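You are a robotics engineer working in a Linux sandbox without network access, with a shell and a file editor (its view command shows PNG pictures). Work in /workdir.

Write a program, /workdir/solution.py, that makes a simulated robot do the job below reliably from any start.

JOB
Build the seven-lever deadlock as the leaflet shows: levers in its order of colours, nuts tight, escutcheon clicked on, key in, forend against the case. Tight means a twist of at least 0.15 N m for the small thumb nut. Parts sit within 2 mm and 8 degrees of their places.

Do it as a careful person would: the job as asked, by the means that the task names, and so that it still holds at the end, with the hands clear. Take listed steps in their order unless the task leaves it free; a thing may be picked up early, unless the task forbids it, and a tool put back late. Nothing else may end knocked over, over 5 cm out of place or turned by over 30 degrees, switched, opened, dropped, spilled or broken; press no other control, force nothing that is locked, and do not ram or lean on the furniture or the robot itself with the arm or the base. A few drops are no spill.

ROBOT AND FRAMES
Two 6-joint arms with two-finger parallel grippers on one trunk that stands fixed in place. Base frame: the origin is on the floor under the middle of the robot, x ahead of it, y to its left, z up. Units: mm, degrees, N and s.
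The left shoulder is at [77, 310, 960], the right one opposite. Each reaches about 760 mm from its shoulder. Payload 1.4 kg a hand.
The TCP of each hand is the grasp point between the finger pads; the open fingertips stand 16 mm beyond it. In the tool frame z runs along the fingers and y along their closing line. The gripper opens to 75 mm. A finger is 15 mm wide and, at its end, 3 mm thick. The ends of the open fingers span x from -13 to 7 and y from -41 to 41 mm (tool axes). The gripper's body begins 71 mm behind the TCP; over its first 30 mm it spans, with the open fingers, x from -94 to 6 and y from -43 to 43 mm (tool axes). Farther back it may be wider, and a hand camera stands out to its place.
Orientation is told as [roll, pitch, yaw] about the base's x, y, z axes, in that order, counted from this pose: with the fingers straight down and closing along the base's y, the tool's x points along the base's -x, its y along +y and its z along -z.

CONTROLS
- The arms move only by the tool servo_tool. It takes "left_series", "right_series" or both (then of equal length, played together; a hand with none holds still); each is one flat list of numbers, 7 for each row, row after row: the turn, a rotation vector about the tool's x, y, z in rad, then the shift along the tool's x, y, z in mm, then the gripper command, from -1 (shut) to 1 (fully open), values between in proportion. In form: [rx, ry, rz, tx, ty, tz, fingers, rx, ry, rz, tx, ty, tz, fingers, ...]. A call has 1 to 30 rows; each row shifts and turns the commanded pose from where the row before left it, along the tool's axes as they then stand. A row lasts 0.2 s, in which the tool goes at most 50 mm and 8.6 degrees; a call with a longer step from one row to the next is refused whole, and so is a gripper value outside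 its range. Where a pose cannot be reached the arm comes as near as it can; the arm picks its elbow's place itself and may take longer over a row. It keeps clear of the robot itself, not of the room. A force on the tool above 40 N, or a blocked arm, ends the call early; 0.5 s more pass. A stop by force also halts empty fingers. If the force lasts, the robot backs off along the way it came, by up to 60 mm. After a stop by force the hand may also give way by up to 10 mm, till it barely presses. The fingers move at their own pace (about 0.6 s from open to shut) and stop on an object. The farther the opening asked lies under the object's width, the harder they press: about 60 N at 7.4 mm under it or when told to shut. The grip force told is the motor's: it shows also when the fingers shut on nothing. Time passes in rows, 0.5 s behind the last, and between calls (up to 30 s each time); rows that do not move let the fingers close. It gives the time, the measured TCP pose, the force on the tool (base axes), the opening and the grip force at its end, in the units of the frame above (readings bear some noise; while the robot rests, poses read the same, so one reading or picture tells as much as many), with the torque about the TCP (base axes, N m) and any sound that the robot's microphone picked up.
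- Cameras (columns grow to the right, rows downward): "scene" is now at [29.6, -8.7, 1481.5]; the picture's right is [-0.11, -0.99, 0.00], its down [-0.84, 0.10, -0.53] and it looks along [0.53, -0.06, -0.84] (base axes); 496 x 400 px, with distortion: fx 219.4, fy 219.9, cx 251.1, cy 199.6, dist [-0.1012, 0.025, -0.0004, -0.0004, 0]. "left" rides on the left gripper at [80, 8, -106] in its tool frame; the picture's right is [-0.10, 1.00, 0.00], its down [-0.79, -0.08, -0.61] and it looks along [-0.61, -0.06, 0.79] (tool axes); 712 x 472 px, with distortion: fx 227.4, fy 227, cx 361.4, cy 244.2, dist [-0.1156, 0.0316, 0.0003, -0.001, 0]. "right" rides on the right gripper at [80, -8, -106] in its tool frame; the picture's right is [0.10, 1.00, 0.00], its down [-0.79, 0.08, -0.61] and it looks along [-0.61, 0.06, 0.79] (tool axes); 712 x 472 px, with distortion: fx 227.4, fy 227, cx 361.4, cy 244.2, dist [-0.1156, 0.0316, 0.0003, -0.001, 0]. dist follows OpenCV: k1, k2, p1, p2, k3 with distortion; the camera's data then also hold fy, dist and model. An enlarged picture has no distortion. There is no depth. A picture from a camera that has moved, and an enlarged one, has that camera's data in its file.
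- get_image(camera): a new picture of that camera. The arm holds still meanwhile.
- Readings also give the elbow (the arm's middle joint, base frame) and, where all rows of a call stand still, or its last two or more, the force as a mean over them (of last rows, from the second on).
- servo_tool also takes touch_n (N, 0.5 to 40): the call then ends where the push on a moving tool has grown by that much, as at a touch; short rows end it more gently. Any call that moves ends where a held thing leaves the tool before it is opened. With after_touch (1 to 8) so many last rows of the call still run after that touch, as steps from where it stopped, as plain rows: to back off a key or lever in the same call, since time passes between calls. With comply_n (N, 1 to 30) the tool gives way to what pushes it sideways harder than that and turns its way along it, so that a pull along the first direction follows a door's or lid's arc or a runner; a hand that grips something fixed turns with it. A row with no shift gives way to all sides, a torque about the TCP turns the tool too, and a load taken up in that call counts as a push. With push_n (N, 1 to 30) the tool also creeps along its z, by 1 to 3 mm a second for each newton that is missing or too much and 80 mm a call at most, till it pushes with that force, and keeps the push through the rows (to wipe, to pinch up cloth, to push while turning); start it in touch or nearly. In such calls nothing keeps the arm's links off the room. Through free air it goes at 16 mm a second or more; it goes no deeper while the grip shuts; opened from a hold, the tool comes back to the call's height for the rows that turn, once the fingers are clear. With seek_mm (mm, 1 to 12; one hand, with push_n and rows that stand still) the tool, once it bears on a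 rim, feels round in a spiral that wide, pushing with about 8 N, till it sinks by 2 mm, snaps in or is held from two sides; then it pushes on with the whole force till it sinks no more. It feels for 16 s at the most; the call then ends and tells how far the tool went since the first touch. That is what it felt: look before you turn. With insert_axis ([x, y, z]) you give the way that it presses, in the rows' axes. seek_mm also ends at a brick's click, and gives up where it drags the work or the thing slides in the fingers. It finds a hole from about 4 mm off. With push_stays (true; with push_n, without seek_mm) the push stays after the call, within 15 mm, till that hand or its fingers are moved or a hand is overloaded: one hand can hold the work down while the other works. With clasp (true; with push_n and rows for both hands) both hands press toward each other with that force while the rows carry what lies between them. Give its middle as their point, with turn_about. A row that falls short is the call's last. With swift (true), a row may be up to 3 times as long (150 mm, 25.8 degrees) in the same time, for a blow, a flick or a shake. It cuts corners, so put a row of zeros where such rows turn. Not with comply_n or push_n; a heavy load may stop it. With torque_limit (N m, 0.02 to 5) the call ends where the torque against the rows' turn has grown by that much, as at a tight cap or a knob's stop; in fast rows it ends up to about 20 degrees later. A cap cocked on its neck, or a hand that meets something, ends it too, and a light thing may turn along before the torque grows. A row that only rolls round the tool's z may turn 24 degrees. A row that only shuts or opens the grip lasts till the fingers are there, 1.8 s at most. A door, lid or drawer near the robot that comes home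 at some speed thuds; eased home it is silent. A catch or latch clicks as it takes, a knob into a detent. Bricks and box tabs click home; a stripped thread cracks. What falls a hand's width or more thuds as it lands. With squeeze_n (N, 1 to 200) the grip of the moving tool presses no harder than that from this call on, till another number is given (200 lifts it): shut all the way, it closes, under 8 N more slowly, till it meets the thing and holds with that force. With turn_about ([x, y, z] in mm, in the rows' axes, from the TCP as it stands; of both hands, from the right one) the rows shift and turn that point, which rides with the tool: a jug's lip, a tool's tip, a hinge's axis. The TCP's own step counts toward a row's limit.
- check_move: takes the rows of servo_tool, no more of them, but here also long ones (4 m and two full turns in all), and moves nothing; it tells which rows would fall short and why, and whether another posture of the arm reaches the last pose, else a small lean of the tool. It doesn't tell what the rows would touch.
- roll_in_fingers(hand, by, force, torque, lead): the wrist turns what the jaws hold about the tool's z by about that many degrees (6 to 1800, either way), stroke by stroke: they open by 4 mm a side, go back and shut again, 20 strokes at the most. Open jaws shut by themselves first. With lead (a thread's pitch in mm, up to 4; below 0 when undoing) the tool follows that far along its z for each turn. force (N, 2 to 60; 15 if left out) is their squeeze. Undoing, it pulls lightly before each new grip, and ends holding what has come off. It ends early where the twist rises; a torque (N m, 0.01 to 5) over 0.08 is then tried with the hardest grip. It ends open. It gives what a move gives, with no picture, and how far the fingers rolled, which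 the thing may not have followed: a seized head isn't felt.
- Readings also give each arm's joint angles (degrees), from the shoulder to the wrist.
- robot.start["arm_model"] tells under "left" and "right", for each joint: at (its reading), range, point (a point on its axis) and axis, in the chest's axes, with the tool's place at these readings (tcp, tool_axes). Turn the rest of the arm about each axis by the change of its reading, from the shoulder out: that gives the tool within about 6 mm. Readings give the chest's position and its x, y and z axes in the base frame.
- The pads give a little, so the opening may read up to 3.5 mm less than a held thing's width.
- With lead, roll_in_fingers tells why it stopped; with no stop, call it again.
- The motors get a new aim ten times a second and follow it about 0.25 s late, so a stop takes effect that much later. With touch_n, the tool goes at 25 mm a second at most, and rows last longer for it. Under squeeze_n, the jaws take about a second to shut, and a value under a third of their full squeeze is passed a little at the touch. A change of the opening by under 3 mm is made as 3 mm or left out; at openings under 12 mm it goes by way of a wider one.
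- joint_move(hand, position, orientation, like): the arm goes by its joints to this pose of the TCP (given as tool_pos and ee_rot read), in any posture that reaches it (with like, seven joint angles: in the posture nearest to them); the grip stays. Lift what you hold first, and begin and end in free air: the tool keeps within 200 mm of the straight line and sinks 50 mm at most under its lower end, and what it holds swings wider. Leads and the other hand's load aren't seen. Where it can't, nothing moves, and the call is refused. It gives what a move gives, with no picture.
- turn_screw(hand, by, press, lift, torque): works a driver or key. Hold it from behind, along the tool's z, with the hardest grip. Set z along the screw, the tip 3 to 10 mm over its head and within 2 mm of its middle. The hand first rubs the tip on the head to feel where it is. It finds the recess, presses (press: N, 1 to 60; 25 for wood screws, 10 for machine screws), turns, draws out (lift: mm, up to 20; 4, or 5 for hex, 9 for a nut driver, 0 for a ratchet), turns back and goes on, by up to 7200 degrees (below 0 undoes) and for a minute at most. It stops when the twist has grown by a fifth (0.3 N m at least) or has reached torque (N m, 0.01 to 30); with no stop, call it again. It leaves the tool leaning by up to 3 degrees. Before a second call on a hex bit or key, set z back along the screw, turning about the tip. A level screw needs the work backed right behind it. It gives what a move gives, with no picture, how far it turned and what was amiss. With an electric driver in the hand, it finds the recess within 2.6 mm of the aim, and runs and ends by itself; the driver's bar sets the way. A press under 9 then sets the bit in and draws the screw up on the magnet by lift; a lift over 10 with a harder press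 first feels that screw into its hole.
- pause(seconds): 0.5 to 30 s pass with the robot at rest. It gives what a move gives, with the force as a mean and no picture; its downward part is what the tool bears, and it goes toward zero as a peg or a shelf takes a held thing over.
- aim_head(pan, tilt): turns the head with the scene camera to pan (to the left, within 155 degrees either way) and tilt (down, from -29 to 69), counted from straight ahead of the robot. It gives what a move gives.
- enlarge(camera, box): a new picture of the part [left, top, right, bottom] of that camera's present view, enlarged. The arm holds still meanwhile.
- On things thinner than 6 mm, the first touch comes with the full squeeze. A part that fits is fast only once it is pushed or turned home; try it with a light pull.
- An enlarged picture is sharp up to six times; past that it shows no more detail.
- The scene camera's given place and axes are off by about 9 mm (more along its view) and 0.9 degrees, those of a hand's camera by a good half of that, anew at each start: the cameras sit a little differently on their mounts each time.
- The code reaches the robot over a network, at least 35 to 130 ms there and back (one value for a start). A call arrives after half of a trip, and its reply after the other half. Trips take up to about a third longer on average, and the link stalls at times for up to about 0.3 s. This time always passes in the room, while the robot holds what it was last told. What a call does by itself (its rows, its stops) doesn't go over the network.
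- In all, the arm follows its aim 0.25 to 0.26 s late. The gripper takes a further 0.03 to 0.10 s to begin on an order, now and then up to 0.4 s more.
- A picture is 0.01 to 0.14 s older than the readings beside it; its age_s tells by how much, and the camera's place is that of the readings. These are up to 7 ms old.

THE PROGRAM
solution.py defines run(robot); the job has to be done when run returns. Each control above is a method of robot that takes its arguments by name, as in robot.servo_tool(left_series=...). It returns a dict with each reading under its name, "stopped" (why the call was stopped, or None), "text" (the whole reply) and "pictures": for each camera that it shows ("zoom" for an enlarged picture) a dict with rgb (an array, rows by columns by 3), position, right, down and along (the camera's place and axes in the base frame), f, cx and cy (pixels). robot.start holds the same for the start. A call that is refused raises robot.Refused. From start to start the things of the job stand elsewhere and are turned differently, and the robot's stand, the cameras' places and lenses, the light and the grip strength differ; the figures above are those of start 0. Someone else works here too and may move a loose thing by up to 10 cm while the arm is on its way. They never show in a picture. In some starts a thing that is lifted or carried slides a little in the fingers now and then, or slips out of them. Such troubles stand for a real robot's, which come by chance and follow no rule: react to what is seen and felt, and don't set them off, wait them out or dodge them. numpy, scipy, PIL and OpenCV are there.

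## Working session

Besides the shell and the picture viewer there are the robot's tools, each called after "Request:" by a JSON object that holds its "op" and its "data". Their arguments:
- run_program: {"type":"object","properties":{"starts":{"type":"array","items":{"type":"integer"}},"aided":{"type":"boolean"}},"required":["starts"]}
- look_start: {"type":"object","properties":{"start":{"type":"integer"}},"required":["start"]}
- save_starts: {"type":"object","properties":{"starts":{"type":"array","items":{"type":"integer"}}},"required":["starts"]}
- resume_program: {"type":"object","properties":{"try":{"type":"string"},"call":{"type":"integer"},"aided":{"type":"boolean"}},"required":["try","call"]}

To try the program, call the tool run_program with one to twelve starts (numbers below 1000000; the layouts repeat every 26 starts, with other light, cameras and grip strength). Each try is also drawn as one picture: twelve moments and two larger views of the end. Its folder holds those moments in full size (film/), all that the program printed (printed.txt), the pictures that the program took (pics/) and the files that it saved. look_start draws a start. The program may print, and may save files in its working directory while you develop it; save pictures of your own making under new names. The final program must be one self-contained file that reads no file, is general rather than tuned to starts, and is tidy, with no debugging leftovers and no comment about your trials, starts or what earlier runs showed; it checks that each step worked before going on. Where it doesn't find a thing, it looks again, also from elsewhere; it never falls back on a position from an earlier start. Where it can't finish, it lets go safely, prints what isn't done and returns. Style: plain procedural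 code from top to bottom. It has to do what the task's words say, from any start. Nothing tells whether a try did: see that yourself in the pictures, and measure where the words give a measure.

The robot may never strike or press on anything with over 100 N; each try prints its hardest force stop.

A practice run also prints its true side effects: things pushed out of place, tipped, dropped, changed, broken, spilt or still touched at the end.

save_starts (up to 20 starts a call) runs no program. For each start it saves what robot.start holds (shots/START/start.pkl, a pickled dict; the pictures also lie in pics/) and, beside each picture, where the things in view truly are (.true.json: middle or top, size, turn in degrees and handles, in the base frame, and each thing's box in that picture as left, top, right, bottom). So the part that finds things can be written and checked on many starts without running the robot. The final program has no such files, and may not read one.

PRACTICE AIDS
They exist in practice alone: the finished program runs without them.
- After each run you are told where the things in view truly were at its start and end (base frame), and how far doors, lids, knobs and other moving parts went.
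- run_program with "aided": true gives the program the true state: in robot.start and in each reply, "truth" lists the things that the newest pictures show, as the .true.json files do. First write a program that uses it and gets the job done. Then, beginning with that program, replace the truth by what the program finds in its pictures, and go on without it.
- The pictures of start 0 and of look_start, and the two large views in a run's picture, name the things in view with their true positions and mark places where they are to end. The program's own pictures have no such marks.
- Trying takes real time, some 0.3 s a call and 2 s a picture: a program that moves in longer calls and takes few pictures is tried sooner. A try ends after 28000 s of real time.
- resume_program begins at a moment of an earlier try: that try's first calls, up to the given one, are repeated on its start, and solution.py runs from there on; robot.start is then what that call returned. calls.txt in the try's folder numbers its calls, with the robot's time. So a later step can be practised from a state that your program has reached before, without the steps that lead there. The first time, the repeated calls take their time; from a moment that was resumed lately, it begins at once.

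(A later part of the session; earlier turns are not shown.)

```bash
cd /workdir/dev; cat grasp.py; cat harness.py
```

```text
from look import *

# ---------------------------------------------------------------- choosing a grip and picking up
# For each kind: where the fingers go (x, y, height of their tips), the axis that they close along, the width there, and a cost.
GRIPS = {
    "guide": [(0, 0, 12, "x", 16, 0), (0, 0, 12, "y", 18, 0)],
    "slide": [(-5.5, 0, 11, "x", 4.9, 0), (-5.5, 0, 11, "y", 4.9, 2), (47, 0, 3, "y", 25.6, 1)],
    "lever": [(0, -2.5, -2, "x", 62, 0), (-8, 0, -2, "y", 24, 2), (23, 0, -2, "y", 24, 4), (-11, 0, 0.4, "y", 24, 3)],
    "cover": [(0, 0, -1.5, "y", 58, 0), (-15, 0, -1.5, "y", 58, 1), (15, 0, -1.5, "y", 58, 1)],
    "nut": [(0, 0, 3, "round", 20.5, 0)],
    "escutcheon": [(0, 0, 6.5, "x", 21.6, 0), (0, 0, 6.5, "y", 26.6, 1)],
    "key": [(0, 0, 52, "x", 3.7, 0)],
    "forend": [(0, y, 24, "x", 4, abs(y) / 20) for y in (-36, -28, -20, 34)],
}
# For a part that lies turned over: the point that the pads close on, the axis that they close along, and the width there.
X_AXIS, Y_AXIS, Z_AXIS = np.eye(3)
SITES = {
    "guide": [((0, 0, 11), X_AXIS, 16), ((0, 0, 11), Y_AXIS, 18)],
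    "slide": [((-5.5, 0, 17), X_AXIS, 4.9), ((36, 0, 6.6), Z_AXIS, 13.3), ((36, 0, -2), Y_AXIS, 25.6), ((-45, 0, -1), Y_AXIS, 20),
              *[((34, 0.9 * sign, 5.5), (0, 0.788 * sign, 0.616), 28.4) for sign in (-1, 1)]],
    "lever": [((23, 0, 1.3), Y_AXIS, 24), ((-11, 0, 1.3), Y_AXIS, 24), ((0, -2.5, 1.3), X_AXIS, 62)],
    "cover": [((x, 0, 2), Y_AXIS, 58) for x in (-25, 0, 25)],
    "nut": [((0, 0, 7), X_AXIS, 20.5), ((0, 0, 7), Y_AXIS, 20.5)],
    "escutcheon": [((0, 0, 8), X_AXIS, 21.6), ((0, 0, 8), Y_AXIS, 26.6)],
    "key": [((0, 0, 29), Y_AXIS, 5.5), ((0, 0, 59), Y_AXIS, 25.6), ((0, 0, 57), X_AXIS, 3.7)],
    "forend": [((0, -23.75, 13.75), Y_AXIS, 40.5), ((0, 33.75, 13.75), Y_AXIS, 20.5), ((0, -10, 17), Z_AXIS, 34)],
}
TOPPLES = {"slide": (38, 0, 6.6), "nut": (0, 0, 7), "escutcheon": (0, 0, 8), "key": (0, 0, 59)}    # where a part on its side is pushed over
CLOSING = {"x": (90, -90), "y": (0, 180), "round": range(0, 360, 20)}
TIP_CORNERS = np.array([(-12.9, 0, 7), (-5.6, 0, 15.2), (-3, 0, 16), (5, 0, 16), (6.2, 0, 15.2)])
DROP = {"lever": 9.0, "cover": 4.0, "slide": 3.0, "nut": 8.0, "key": 23.0}    # how far above its seat a part may be let go
TIPPING = {"lever": 78, "cover": 78, "key": 70, "slide": 23, "forend": 2}    # from how many degrees off a rest a part still falls into it, if not 12
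SHORT = {"forend": 7.0}    # how far short of its seat a part is let go, to be pushed home
LEANS = (0, -10, -17, -24, -31, -38, -45, -52, 12, 24, 31, 38)
GRIP_REACH = 650.0    # how far from under a shoulder a part on the top can be gripped
SQUEEZE = 40.0
HOVER = 35.0
BACK_OFF = 18.0


def grip_pose(yaw, lean, x, y, tip, roll=0.0):
    """The tool's pose that has the pads on the upright line through x, y and the lowest fingertips at the height tip."""
    G = tool_pose((0, 0, 0), yaw, lean) @ flat(yaw=roll) @ flat(-0.4, 0, -10)
    return shifted(G, (x, y, tip - apply(G, TIP_CORNERS)[:, 2].min()))


def lean_cost(lean):
    return 0.04 * abs(lean) + 0.01 * max(abs(lean) - 20, 0) ** 2


def sites_of(thing, rest):
    """Where a part that lies in that rest can be held, as in GRIPS."""
    if rest[2, 2] == 1:
        return GRIPS[thing.kind]
    return [(*apply(rest, point) - (0, 0, 7.5), "xy"[int(abs(rest[1, :3] @ axis) > 0.5)], width, 2 * k)
            for k, (point, axis, width) in enumerate(SITES[thing.kind]) if abs(rest[2, :3] @ axis) < 0.1]


def grips_of(thing, rest, z, fine=False):
    """The ways to hold a part that lies in that rest at height z, each with the tool's pose in its frame; a skew grip only serves to carry it."""
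    upright, grips = rest[2, 2] == 1, []
    twists = (0, -12, 12, -22, 22, -32, 32) if fine and (not upright or thing.kind in ("guide", "slide", "escutcheon")) else (0,)
    leans = range(-58, 40, 3) if fine else LEANS if upright else (0, -20, 20, -35, -45, -51, 32)
    own = None if upright else maps_of([placed(thing.shape, TOP @ rest)])
    for x, y, tip, axis, width, cost in sites_of(thing, rest):
        tips = {max(tip, TABLE + 0.4 - z)} if z < TABLE + 0.1 or not thing.perched else {max(tip, -2), max(tip, 0.6)}
        for low, yaw, lean in product(tips, CLOSING[axis], leans):
            if upright or hand_room(own, TOP @ grip_pose(yaw, lean, x, y, low), width + 1.5, "tight") > 0:
                grips += [SimpleNamespace(pose=inv(rest) @ grip_pose(yaw + twist, lean, x, y, low), width=width, skew=abs(twist),
                                          cost=cost + 2 * (low > min(tips)) + lean_cost(lean) * (1 if upright else 0.3) + 0.2 * abs(twist),
                                          grounded=0 < low < 0.5, seats=(upright or thing.kind == "key") and not twist) for twist in twists]
    return grips


def camera_rise(T):
    """How much higher than the fingers at T the hand's camera is."""
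    return T[2, :3] @ (80, 0, -106)


def hover_over(T):
    """The pose above T from which the hand's camera looks well down on what lies there."""
    return shifted(T, (0, 0, max(HOVER, 95 - camera_rise(T))))


def dip_of(T, spare):
    """How much lower the lower finger of a tilted hand is for being open by spare; it slides up as it shuts."""
    return abs(T[2, 1]) * (spare / 2 + 3)


def openings(grip, T, maps):
    """The openings with which the fingers have room round a part, each with a cost."""
    for spare, cost in ((18, 0), (12, 1), (9, 3), (26, 1)):
        opening = min(grip.width + spare, 75)
        if min(hand_room(maps[0], T, opening, "near") + dip_of(T, spare), hand_room(maps[1], T, grip.width, "tight") + dip_of(T, 0)) > 0.2:
            yield cost + dip_of(T, spare), opening


def pick_cost(side, grip, P, maps):
    """What speaks against taking a thing at P with that grip, and the opening for it."""
    T = P @ grip.pose
    cost = reach_cost(side, (T, hover_over(T)))
    for more, opening in openings(grip, T, maps) if cost < np.inf else ():
        if trunk_cost(side, T, opening) < np.inf:
            return cost + more + trunk_cost(side, T, opening), opening
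    return np.inf, 0


def way_in(thing):
    """The direction from a part's seat to where it comes free."""
    return thing.seat[:3, 0 if thing.kind == "forend" else 2]


def release_height(maps, T, width):
    """How far above its seat a part has to be let go for the fingers to have room."""
    return max(-min(hand_room(maps, T, width + spare, "tight") for spare in (0, 3)), 0)


def seat_cost(side, grip, thing, maps):
    """What speaks against seating a thing with that grip, and the seat, turned as is best where it is round."""
    best = (np.inf, thing.seat)
    for yaw in () if not grip.seats else CLOSING["round"] if thing.kind == "nut" else (0,):
        seat = thing.seat @ flat(yaw=yaw)
        T, entry = (shifted(seat @ grip.pose, way_in(thing) * d) for d in (SHORT.get(thing.kind, 0), thing.clear + 4))
        cost = reach_cost(side, (T, entry, shifted(entry, (0, 0, 15)))) + max(-camera_rise(T), 0)
        if cost < best[0] and camera_rise(T) > (-45 if thing.kind == "key" else -9):
            drop = release_height(maps, T, grip.width)
            tight = max(-hand_room(maps, T, grip.width + 3, "near") - drop, 0)
            if drop < DROP.get(thing.kind, 0.5):
                best = min(best, (cost + 0.8 * drop + 0.1 * min(tight, 20), seat), key=lambda option: option[0])
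    return best


def free_spots(thing, top):
    """Places among the kit's things where the bare top has room for a part and a hand, those near the lock and the part first."""
    size = np.linalg.norm(np.ptp(corners(thing.shape, np.eye(4)), axis=0)) / 2
    room = bare_room(top)
    spots = [np.array(p) for p in product(range(240, 620, 30), range(-420, 421, 30)) if cv2.pointPolygonTest(S.ground, p, True) > size / 2]
    spots = [p for p in spots if map_at(room, p[None]) > size + 16]
    spots = sorted(spots, key=lambda p: np.linalg.norm(p - (370, thing.seat[1, 3])) + 0.5 * np.linalg.norm(p - thing.pose[:2, 3]))
    return [flat(*spot, TABLE, yaw) for spot in spots[:12] + spots[12::4] for yaw in range(0, 360, 15)]


def lay_pose(thing, held, width, rest):
    """The pose on a level top, with the hand clear of it, from which a part that is held so settles into that rest; None where there is none."""
    own, axis = thing.shape["quads"].reshape(-1, 3), np.cross((rest @ held)[:3, 2], (0, 0, -1))
    tips = both_sides(TIP_CORNERS, width + 7)
    for angle in range(TIPPING.get(thing.kind, 12) + 1) if thing.kind != "key" or rest[2, 2] < 1 else ():
        P = pose(R=rot(angle * axis / (np.linalg.norm(axis) + 1e-6))) @ rest
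        points = apply(P, own)
        P = shifted(P, -np.r_[points[:, :2].min(0) / 2 + points[:, :2].max(0) / 2, points[:, 2].min()])
        if bulk(P @ held, width + 12)[:, 2].min() > 0 and apply(P @ held, tips)[:, 2].min() > (-3.5 if abs((P @ held)[2, 1]) < 0.3 else 0):
            return P
    return None


def lay_cost(side, T, opening, maps):
    """What speaks against laying the held thing down with the hand at T."""
    cost = reach_cost(side, (T, shifted(T @ flat(z=-BACK_OFF), (0, 0, 30))))
    if cost < np.inf and hand_room(maps, shifted(T, (0, 0, 4)), opening, "near") > 0:
        return cost + trunk_cost(side, T @ flat(z=-BACK_OFF), opening)
    return np.inf


def onward_grips(thing, rest, maps):
    """Each hand's best grips on a part that lies in that rest on the top, by which it can be seated or turned nearer to upright."""
    alone = (maps_of([placed(thing.shape, TOP @ rest)]), maps_of([ROBOT]))
    grips = [grip for grip in grips_of(thing, rest, TABLE) if any(openings(grip, TOP @ rest @ grip.pose, alone))]
    better = [R for R in RESTS[thing.kind] if R[2, 2] > rest[2, 2] + 0.1]
    turns = [[15 * (2 - R[2, 2]) for R in better if lay_pose(thing, grip.pose, grip.width, R) is not None] for grip in grips]
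    options = []
    for side in SIGN:
        costs = [(grip.cost + min([seat_cost(side, grip, thing, maps)[0], *turn]), side, grip) for grip, turn in zip(grips, turns)]
        options += [option for option in sorted(costs, key=lambda option: option[0])[:6] if option[0] < np.inf]
    return options


def plan_by_spot(thing, picks, maps):
    """The best of the picks with a pose on the top from which another grip takes the part further; None where there is none."""
    spots, options, now = free_spots(thing, maps[1]["tight"]), [], rest_of(thing)
    for rest in RESTS[thing.kind]:
        gain = rest[2, 2] - now[2, 2]
        lays = [(plan, lay_pose(thing, plan.grip.pose, plan.grip.width, rest)) for plan in picks if gain > -0.1]
        lays = [(plan, P) for plan, P in lays if P is not None][:16]
        onward = onward_grips(thing, rest, maps[1]) if lays else []
        for L in spots if onward else ():
            after = min([cost + pick_cost(side, grip, L @ rest, maps)[0] for cost, side, grip in onward] + [35 if gain > 0.1 else np.inf])
            for plan, P in lays if after < np.inf else ():
                cost = after - 40 * gain + plan.here + lay_cost(plan.side, L @ P @ plan.grip.pose, plan.opening, maps[1])
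                if cost < np.inf:
                    options.append((cost, L @ P, plan))
                    break
    if not options:
        return None
    _, spot, plan = min(options, key=lambda option: option[0])
    plan.spot = spot
    return plan


def plan_for(thing, fine=False):
    """The best grip that takes the thing to its seat, or else to a spot on its way there; None where there is none."""
    maps, rest, picks = (height_maps(), height_maps(thing)), rest_of(thing), []
    for side in SIGN:
        for grip in grips_of(thing, rest, (thing.pose @ inv(rest))[2, 3], fine):
            cost, opening = pick_cost(side, grip, thing.pose, maps)
            if cost < np.inf:
                cost += grip.cost + 4 * sum(side == other and gap(grip.pose, G)[1] < 20 for other, G in thing.missed)
                there, seat = seat_cost(side, grip, thing, maps[1])
                picks.append(SimpleNamespace(side=side, grip=grip, opening=opening, seat=seat, spot=None, here=cost, there=there))
    best = min(picks, key=lambda plan: plan.here + plan.there + (plan.side != S.working), default=None)
    if best and best.there == np.inf:
        best = plan_by_spot(thing, sorted(picks, key=lambda plan: plan.here), maps)
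    return best if best or fine else plan_for(thing, True)


def way_out(side, thing):
    """The sideways shift after which the held thing can rise without catching on something taller."""
    maps = height_maps()
    own = apply(thing.pose, surface(thing.shape["quads"], 2.0))
    own[:, 2] = own[:, 2].max()
    if headroom(maps["near"], own) < 0:
        ring = [np.array([np.cos(a), np.sin(a), 0]) for a in np.arange(12) * np.pi / 6]
        for shift in (length * way for length in range(4, 30, 4) for way in ring):
            free = all(headroom(maps["near"], own + shift + 3 * way) > 0 for way in ring[::3])
            if free and hand_room(maps, shifted(hand(side), shift + (0, 0, 3)), S.width, "near") > 0:
                return shift
    return np.zeros(3)


def pick(thing, plan):
    """Takes the thing as planned; False where it is not where the plan has it, or was not caught."""
    side, grip, expected = plan.side, plan.grip, thing.pose
    S.arms[side].opening = plan.opening
    travel(side, hover_over(thing.pose @ grip.pose))
    if not locate(side, thing):
        find_again(thing)
        return False
    mm, degrees = gap(expected, thing.pose)
    if mm > 6 or degrees > 8 or pick_cost(side, grip, thing.pose, (height_maps(), height_maps(thing)))[1] < plan.opening:
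        if mm < 6 and degrees < 8:
            thing.missed.append((side, grip.pose))
        return False
    T = thing.pose @ grip.pose
    dip = dip_of(T, plan.opening - grip.width)
    caught = move(side, shifted(T, (0, 0, 14 + dip)), within=2.0) and move(side, shifted(T, (0, 0, dip)), 3, within=1.3)
    if caught:
        if dip > 0.3:
            glide(side, line(side, hand(side), shifted(T, (0, 0, -1)), 2), free=False)
        elif grip.grounded:
            glide(side, line(side, T, shifted(T, (0, 0, -5)), 2), free=False)
            place_hand(side, shifted(hand(side), (0, 0, apply(T, TIP_CORNERS)[:, 2].min() - 0.4 - apply(hand(side), TIP_CORNERS)[:, 2].min())))
        note("at grip", inv(T) @ hand(side))
        S.in_hand = inv(hand(side)) @ T @ inv(grip.pose)
        S.width = set_jaws(side, 0, SQUEEZE)
        note("gripped", S.width, grip.width)
        caught = max(grip.width - 4, 0.8) < S.width < grip.width + 3 + 0.3 * grip.skew
    if not caught:
        thing.missed.append((side, grip.pose))
        set_jaws(side, plan.opening)
        move(side, hover_over(T))
        if len(thing.missed) % 2 == 0:
            find_again(thing)
        return False
    S.in_hand = shifted(S.in_hand, (0, (inv(grip.pose) - S.in_hand)[1, 3], 0))
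    if thing.stand is not None:
        S.stands.append(placed(thing.stand, thing.pose))
    S.held, thing.home, thing.stand = thing, thing.pose, None
    aside = way_out(side, thing)
    if aside.any():
        note("way out", aside)
        glide(side, line(side, shifted(hand(side), (0, 0, 3)), shifted(hand(side), aside + (0, 0, 3)), 2), free=False)
    move(side, shifted(hand(side), (0, 0, 30 if thing.kind == "key" else 16)), 4)
    if grip.seats and thing.kind not in ON_EDGE:
        find_in_hand([look(side, corners(thing.shape, held_pose(), 10))])
    return True


def let_go(side, maps, most_rise=0.0, back_off=0.0):
    """Takes the load off, rises till the fingers have room, opens them as far as there is room, and lifts the hand clear."""
    start, width = hand(side), S.width + 1.0
    glide(side, [joints(side)] * 2, free=False)
    wanted, rise = min(-finger_room(maps["tight"], start, width + 3), most_rise), 0.0
    for _ in range(4):
        short = wanted - (hand(side) - start)[2, 3]
        if wanted > 0.3 and short > 0.3:
            rise += short
            glide(side, line(side, hand(side), shifted(start, (0, 0, min(rise, wanted + 4))), 1), free=False)
    T, thing = hand(side), S.held
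    thing.pose, S.held = T @ S.in_hand, None
    spare = max(s for s in (3, 5, 8, 12) if s == 3 or min(finger_room(maps["tight"], T, width + d + 1) for d in (s / 2, s)) > -0.3)
    note("let go", wanted, (T - start)[2, 3], spare)
    set_jaws(side, width - 0.4 + spare)
    if back_off and tilt_of(T) < 160:
        T = T @ flat(z=-back_off)
        move(side, T, 2)
    move(side, shifted(T, (0, 0, 30)), 4)


def set_down(side, spot=None):
    """Puts the held thing on the bare top, in the given pose or wherever there is room."""
    thing, maps = S.held, height_maps()
    if spot is None:
        lays = [P for P in (lay_pose(thing, inv(S.in_hand), S.width, rest) for rest in RESTS[thing.kind]) if P is not None]
        spots = [L @ lays[0] for L in free_spots(thing, maps["tight"])] if lays else []
        spot = min(spots, key=lambda P: lay_cost(side, P @ inv(S.in_hand), S.width + 12, maps), default=thing.home)
    T = spot @ inv(S.in_hand)
    T = shifted(T, (0, 0, max(TABLE - apply(T, TIP_CORNERS)[:, 2].min(), 0)))
    travel(side, shifted(T, (0, 0, 15)))
    move(side, shifted(T, (0, 0, 8)), 2, within=1.5)
    for start, end in ((8, 1), (1, -3), (-3, -7), (-7, -11), (-11, -15)):
        glide(side, line(side, shifted(T, (0, 0, start)), shifted(T, (0, 0, end)), 2), free=False)
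        if (hand(side) - T)[2, 3] > end + 3.5:
            break
    note("set down", thing, inv(T) @ hand(side))
    place_hand(side, shifted(hand(side), (0, 0, (T - hand(side))[2, 3])))
    let_go(side, maps, back_off=BACK_OFF)
    if tilt_of(thing.pose @ inv(rest_of(thing))) > 25 or thing.kind in ON_EDGE and tilt_of(thing.pose) < 25:
        find_again(thing)
    else:
        put_level(thing)


def sweeps(thing, top):
    """Ways for the fingertips that draw a far part nearer, tip one off its side, or drag it toward free room: a cost, the start and the shift."""
    own, normal = apply(thing.pose, surface(thing.shape["quads"], 2.0)), thing.pose[:3, 0 if thing.kind == "key" else 2]
    middle, room = apply(thing.pose, TOPPLES[thing.kind]) if thing.kind in TOPPLES else own.mean(0), bare_room(top)
    level = normal * (1, 1, 0) / (np.linalg.norm(normal[:2]) + 1e-9)
    out = (middle - (80, np.copysign(300, middle[1]), 0)) * (1, 1, 0) / GRIP_REACH
    if np.linalg.norm(out) > 1:
        behind = middle + out * (((own - middle) @ out).max() + 4)
        ways = [(np.r_[behind[:2], max(own[:, 2].max() - 8, TABLE + 1)], rot((0, 0, yaw)) @ out * -75) for yaw in (0, -20, 20)]
    elif thing.kind in TOPPLES and abs(normal[2]) < 0.85:
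        middle[2] = own[:, 2].max() - 17
        ways = [(middle - 27 * way, 48 * way + (0, 0, 20)) for way in (-level, level)[:1 + (thing.kind == "key")]]
    else:
        spot = max(own, key=lambda p: p[2] - 0.7 * np.linalg.norm((p - middle)[:2]))
        ways = [(spot - (0, 0, 4), length * flat(yaw=yaw)[:3, 0]) for length in (20, 35) for yaw in range(0, 360, 30)]
    ways = [way for way in ways if min(headroom(top, own + s * way[1]) for s in (0.3, 0.6, 1)) > min(headroom(top, own), 0) - 1.5]
    ways = [way for way in ways if cv2.pointPolygonTest(S.ground, (middle + way[1])[:2], True) > -20 or way[1] @ (TOP[:3, 3] - middle) > 0]
    return [(-map_at(room, own + shift).clip(0, 20).mean(), start, shift) for start, shift in ways]


def nudge(thing):
    """Shifts a part that no grip fits with the shut fingers, where they have room for that."""
    maps, options = height_maps(thing), []
    slants = ((0, 0), (-20, 0), (-40, 0), *product((-58, -64), (-90, 90)))
    for (cost, start, shift), side, yaw, (lean, roll) in product(sweeps(thing, maps["tight"]), SIGN, range(-120, 121, 20), slants):
        T = grip_pose(yaw, lean, *start, roll)
        poses = [shifted(T, s * shift + (0, 0, 4)) for s in (0, 0.3, 0.6, 1)]
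        cost += reach_cost(side, (hover_over(T), T, poses[-1])) + max(trunk_cost(side, P, 0) for P in poses) + lean_cost(lean)
        if cost < np.inf and min(hand_room(maps, P, 0, "near") for P in poses) > 0:
            options.append((cost + abs(T[:3, 0] @ shift) / 15, side, T, shift))
    if options:
        _, side, T, shift = min(options, key=lambda option: option[0])
        note("nudge", thing, side, T, shift)
        S.arms[side].opening, expected = 20.0 if abs(T[2, 1]) > 0.5 else 75.0, middle_of(thing)
        travel(side, hover_over(T))
        if locate(side, thing):
            T = shifted(T, middle_of(thing) - expected)
            set_jaws(side, 0)
            move(side, shifted(T, (0, 0, 12)), 4, within=1.5)
            glide(side, line(side, hand(side), T, 2) + line(side, T, shifted(T, shift), 2.5), free=False)
            glide(side, [joints(side)] * 2, free=False)
            move(side, shifted(hand(side), (0, 0, 30)), 4)
            thing.pose = shifted(thing.pose, shift * (0.7, 0.7, 0))
import sys,pickle,time,traceback,os,json; sys.path.insert(0,'/workdir/dev')
import numpy as np, cv2
import full as F
from full import S
np.set_printoptions(precision=1,suppress=True,linewidth=200)
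H=dict(calls=0,n=0,view=None,depth=0); LOG=open('log.txt','w'); os.makedirs('v',exist_ok=True); T0=time.time()
def fmt(x):
    if isinstance(x,np.ndarray) and x.shape==(4,4): return f"[{x[0,3]:.1f} {x[1,3]:.1f} {x[2,3]:.1f}|{' '.join(f'{a:.1f}' for a in F.rotvec(x[:3,:3]))}]"
    if isinstance(x,(float,np.floating)): return f'{x:.2f}'
    if hasattr(x,'kind'): return x.kind
    if isinstance(x,(tuple,list)): return '('+' '.join(fmt(a) for a in x[:8])+')'
    if isinstance(x,dict): return '{}'
    return str(x)
def note(*a):
    if a[0]=='ORDER': S.order=list(a[1]); return save('ready')
    if a[0]=='SAVE': return save(a[1])
    print(f"{H['calls']} {S.now['time_s']:.0f}s v{H['n']}",*[fmt(x) for x in a],file=LOG,flush=True)
F.note=note
def overlay(view,shape,T,screens,im,col):
    X,al=F.edge_points(shape,*F.outline(view,shape,T,screens,step=4))
    if not len(X): return
    P,uv,n=F.project_edges(view,T,X,al); off,w=F.nearest_edges(view,uv,n,1.0)
    for p,ww in zip(uv,w): cv2.circle(im,(int(p[0]*16),int(p[1]*16)),12,col if ww>0.3 else (255,0,0),-1,cv2.LINE_AA,4)
PEND=[]
def flush(keep=0):
    while len(PEND)>keep: flush1(PEND.pop(0))
def flush1(v):
    im=(255*(v['rgb']/255.)**.7).astype(np.uint8)
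    fits=v.get('fits',{})
    if v['name']=='scene' and v['size'][0]>1000:
        for t in S.things: overlay(v,t.shape,F.inv(v['pose'])@t.pose if t.kind!='leaflet' else t.seen,None,im,(0,255,255))
    else:
        for k,(sh,T,scr,s) in enumerate(fits.values()):
            overlay(v,sh,T,scr,im,[(0,255,255),(255,255,0),(255,0,255)][k%3]); cv2.putText(im,f'{s:.2f}',(80+50*k,14),0,.5,(255,255,0),1)
    cv2.imwrite(f"v/{v['n']}.jpg",im[...,::-1])
    pickle.dump({**{k:v[k] for k in('f','c','pose','name','hand','opening')},'png':cv2.imencode('.jpg',v['rgb'],[1,97])[1],'fits':[(len(sh['ends']),T,s) for sh,T,scr,s in fits.values()],'held':v['held']},open(f"v/{v['n']}.pkl",'wb'))
def viewer(f):
    def g(*a,**k):
        flush(1); v=f(*a,**k); H['n']+=1; v['n']=H['n']; PEND.append(v); s=v['name']
        v['hand']=F.hand(s) if s!='scene' else None; v['opening']=S.now.get(s+'_opening'); v['held']=S.held and S.held.kind; return v
    return g
F.look=viewer(F.look); F.top_view=viewer(F.top_view)
_refine=F.refine_in
def refine(sights,shape,T,*a,**k):
    T,s=_refine(sights,shape,T,*a,**k); key=len(shape['ends'])
    for view,C,screens in sights:
        d=view.setdefault('fits',{})
        if key not in d or s>d[key][3]: d[key]=(shape,C@T,screens,s)
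    return T,s
F.refine_in=refine
_command=F.command
def command(control,**a):
    H['calls']+=1; r=_command(control,**a)
    ex=[l for l in r['text'].split('\n') if not l.startswith(('left_','right_','chest','head','time','stops so far','stopped in')) and 'allow a turn' not in l and l.strip()]
    if r.get('stopped') or (ex and control not in('enlarge','get_image')): note('!',control,str(r.get('stopped'))[:110],' / '.join(ex)[:300])
    return r
F.command=command
def save(name):
    d={k:v for k,v in vars(S).items() if k!='robot'}; d['now']={k:v for k,v in S.now.items() if k not in('pictures','truth')}
    pickle.dump((d,H['calls'],H['n']),open(f"cp_{H['calls']}.pkl",'wb')); note('CHECKPOINT',name,f'real {time.time()-T0:.0f}')
def load(robot,path):
    d,H['calls'],H['n']=pickle.load(open(path,'rb')); vars(S).update(d); S.robot=robot; S.now.update(robot.start); vars(S).setdefault('watching',None)
    for t in S.things:
        if t.kind!='lever': t.shape=F.SHAPES[t.kind]
        vars(t).setdefault('perched',False); vars(t).setdefault('home',t.pose)
        if t.stand is not None: t.stand=F.STANDS[t.kind][1]
    if not hasattr(S,'ground'): S.ground=cv2.convexHull(np.float32(np.concatenate([F.corners(F.looks(t),t.pose)[:,:2] for t in S.things]+[s['quads'].reshape(-1,3)[:,:2] for s in S.stands])))
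def guard(f):
    def run(robot):
        try: f(robot)
        except Exception: print(traceback.format_exc()[-900:]); LOG.write(traceback.format_exc())
        flush(); LOG.flush()
    return run
GL=[]
_glide=F.glide
def glide(side,goals,free=True,extra=0.0):
    arm=S.arms[side]; q0=F.joints(side); a0=arm.aim.copy(); r=_glide(side,goals,free,extra); q1=F.joints(side)
    with open('glide.txt','a') as f, np.printoptions(precision=2,floatmode='fixed',sign=' '):
        print(H['calls'],side[0],len(goals),'F' if free else 'C','q',q1.round(),'sag',arm.sag.round(1),'err',q1-goals[-1],'lag',arm.aim-F.read_joints(side),'mm',(F.hand(side)-F.forward(side,goals[-1]))[:3,3].round(1),'f',np.array(S.now[side+'_wrist_force']).round(0),file=f)
    return r
F.glide=glide
def photo(n=3,sides=('left','right'),dist=60):
    case=F.of_kind('case')[0]
    for side in sides:
        maps=F.height_maps(); opts=F.viewpoints(side,F.apply(case.pose,(0,0,40)),maps,dist); vis=[]
        for _ in range(min(n,len(opts))):
            sp=[min([np.linalg.norm(q-v) for v in vis],default=-abs(q[5])) for q in opts]; vis.append(opts[int(np.argmax(sp))])
            S.arms[side].opening=75; F.travel(side,F.forward(side,vis[-1]),20); F.look_at_lock(side)
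def nutyaw(): return [t["yaw"] for t in S.now.get("truth") or [] if "nut" in t["name"] and t["centre"][2] > 780]
F.nutyaw=nutyaw
_plan=F.plan_for
def plan_for(t,fine=False):
    H['plans']=H.get('plans',0)+(not fine)
    if H['plans']>H.get('most',999): raise F.Stuck('plan limit')
    return _plan(t,fine)
F.plan_for=plan_for
def go_on(path,count=99):
    def run(robot):
        H['most']=8*count; load(robot,path); to_do=[t for t in S.order if not t.built][:count]
        try:
            for t in to_do:
                F.install(t)
                if t.kind=='nut': save('nut'); F.tighten(t)
                save(t.kind)
            F.park()
        except F.Stuck as e: F.give_up(e,'rest')
    return guard(run)
```

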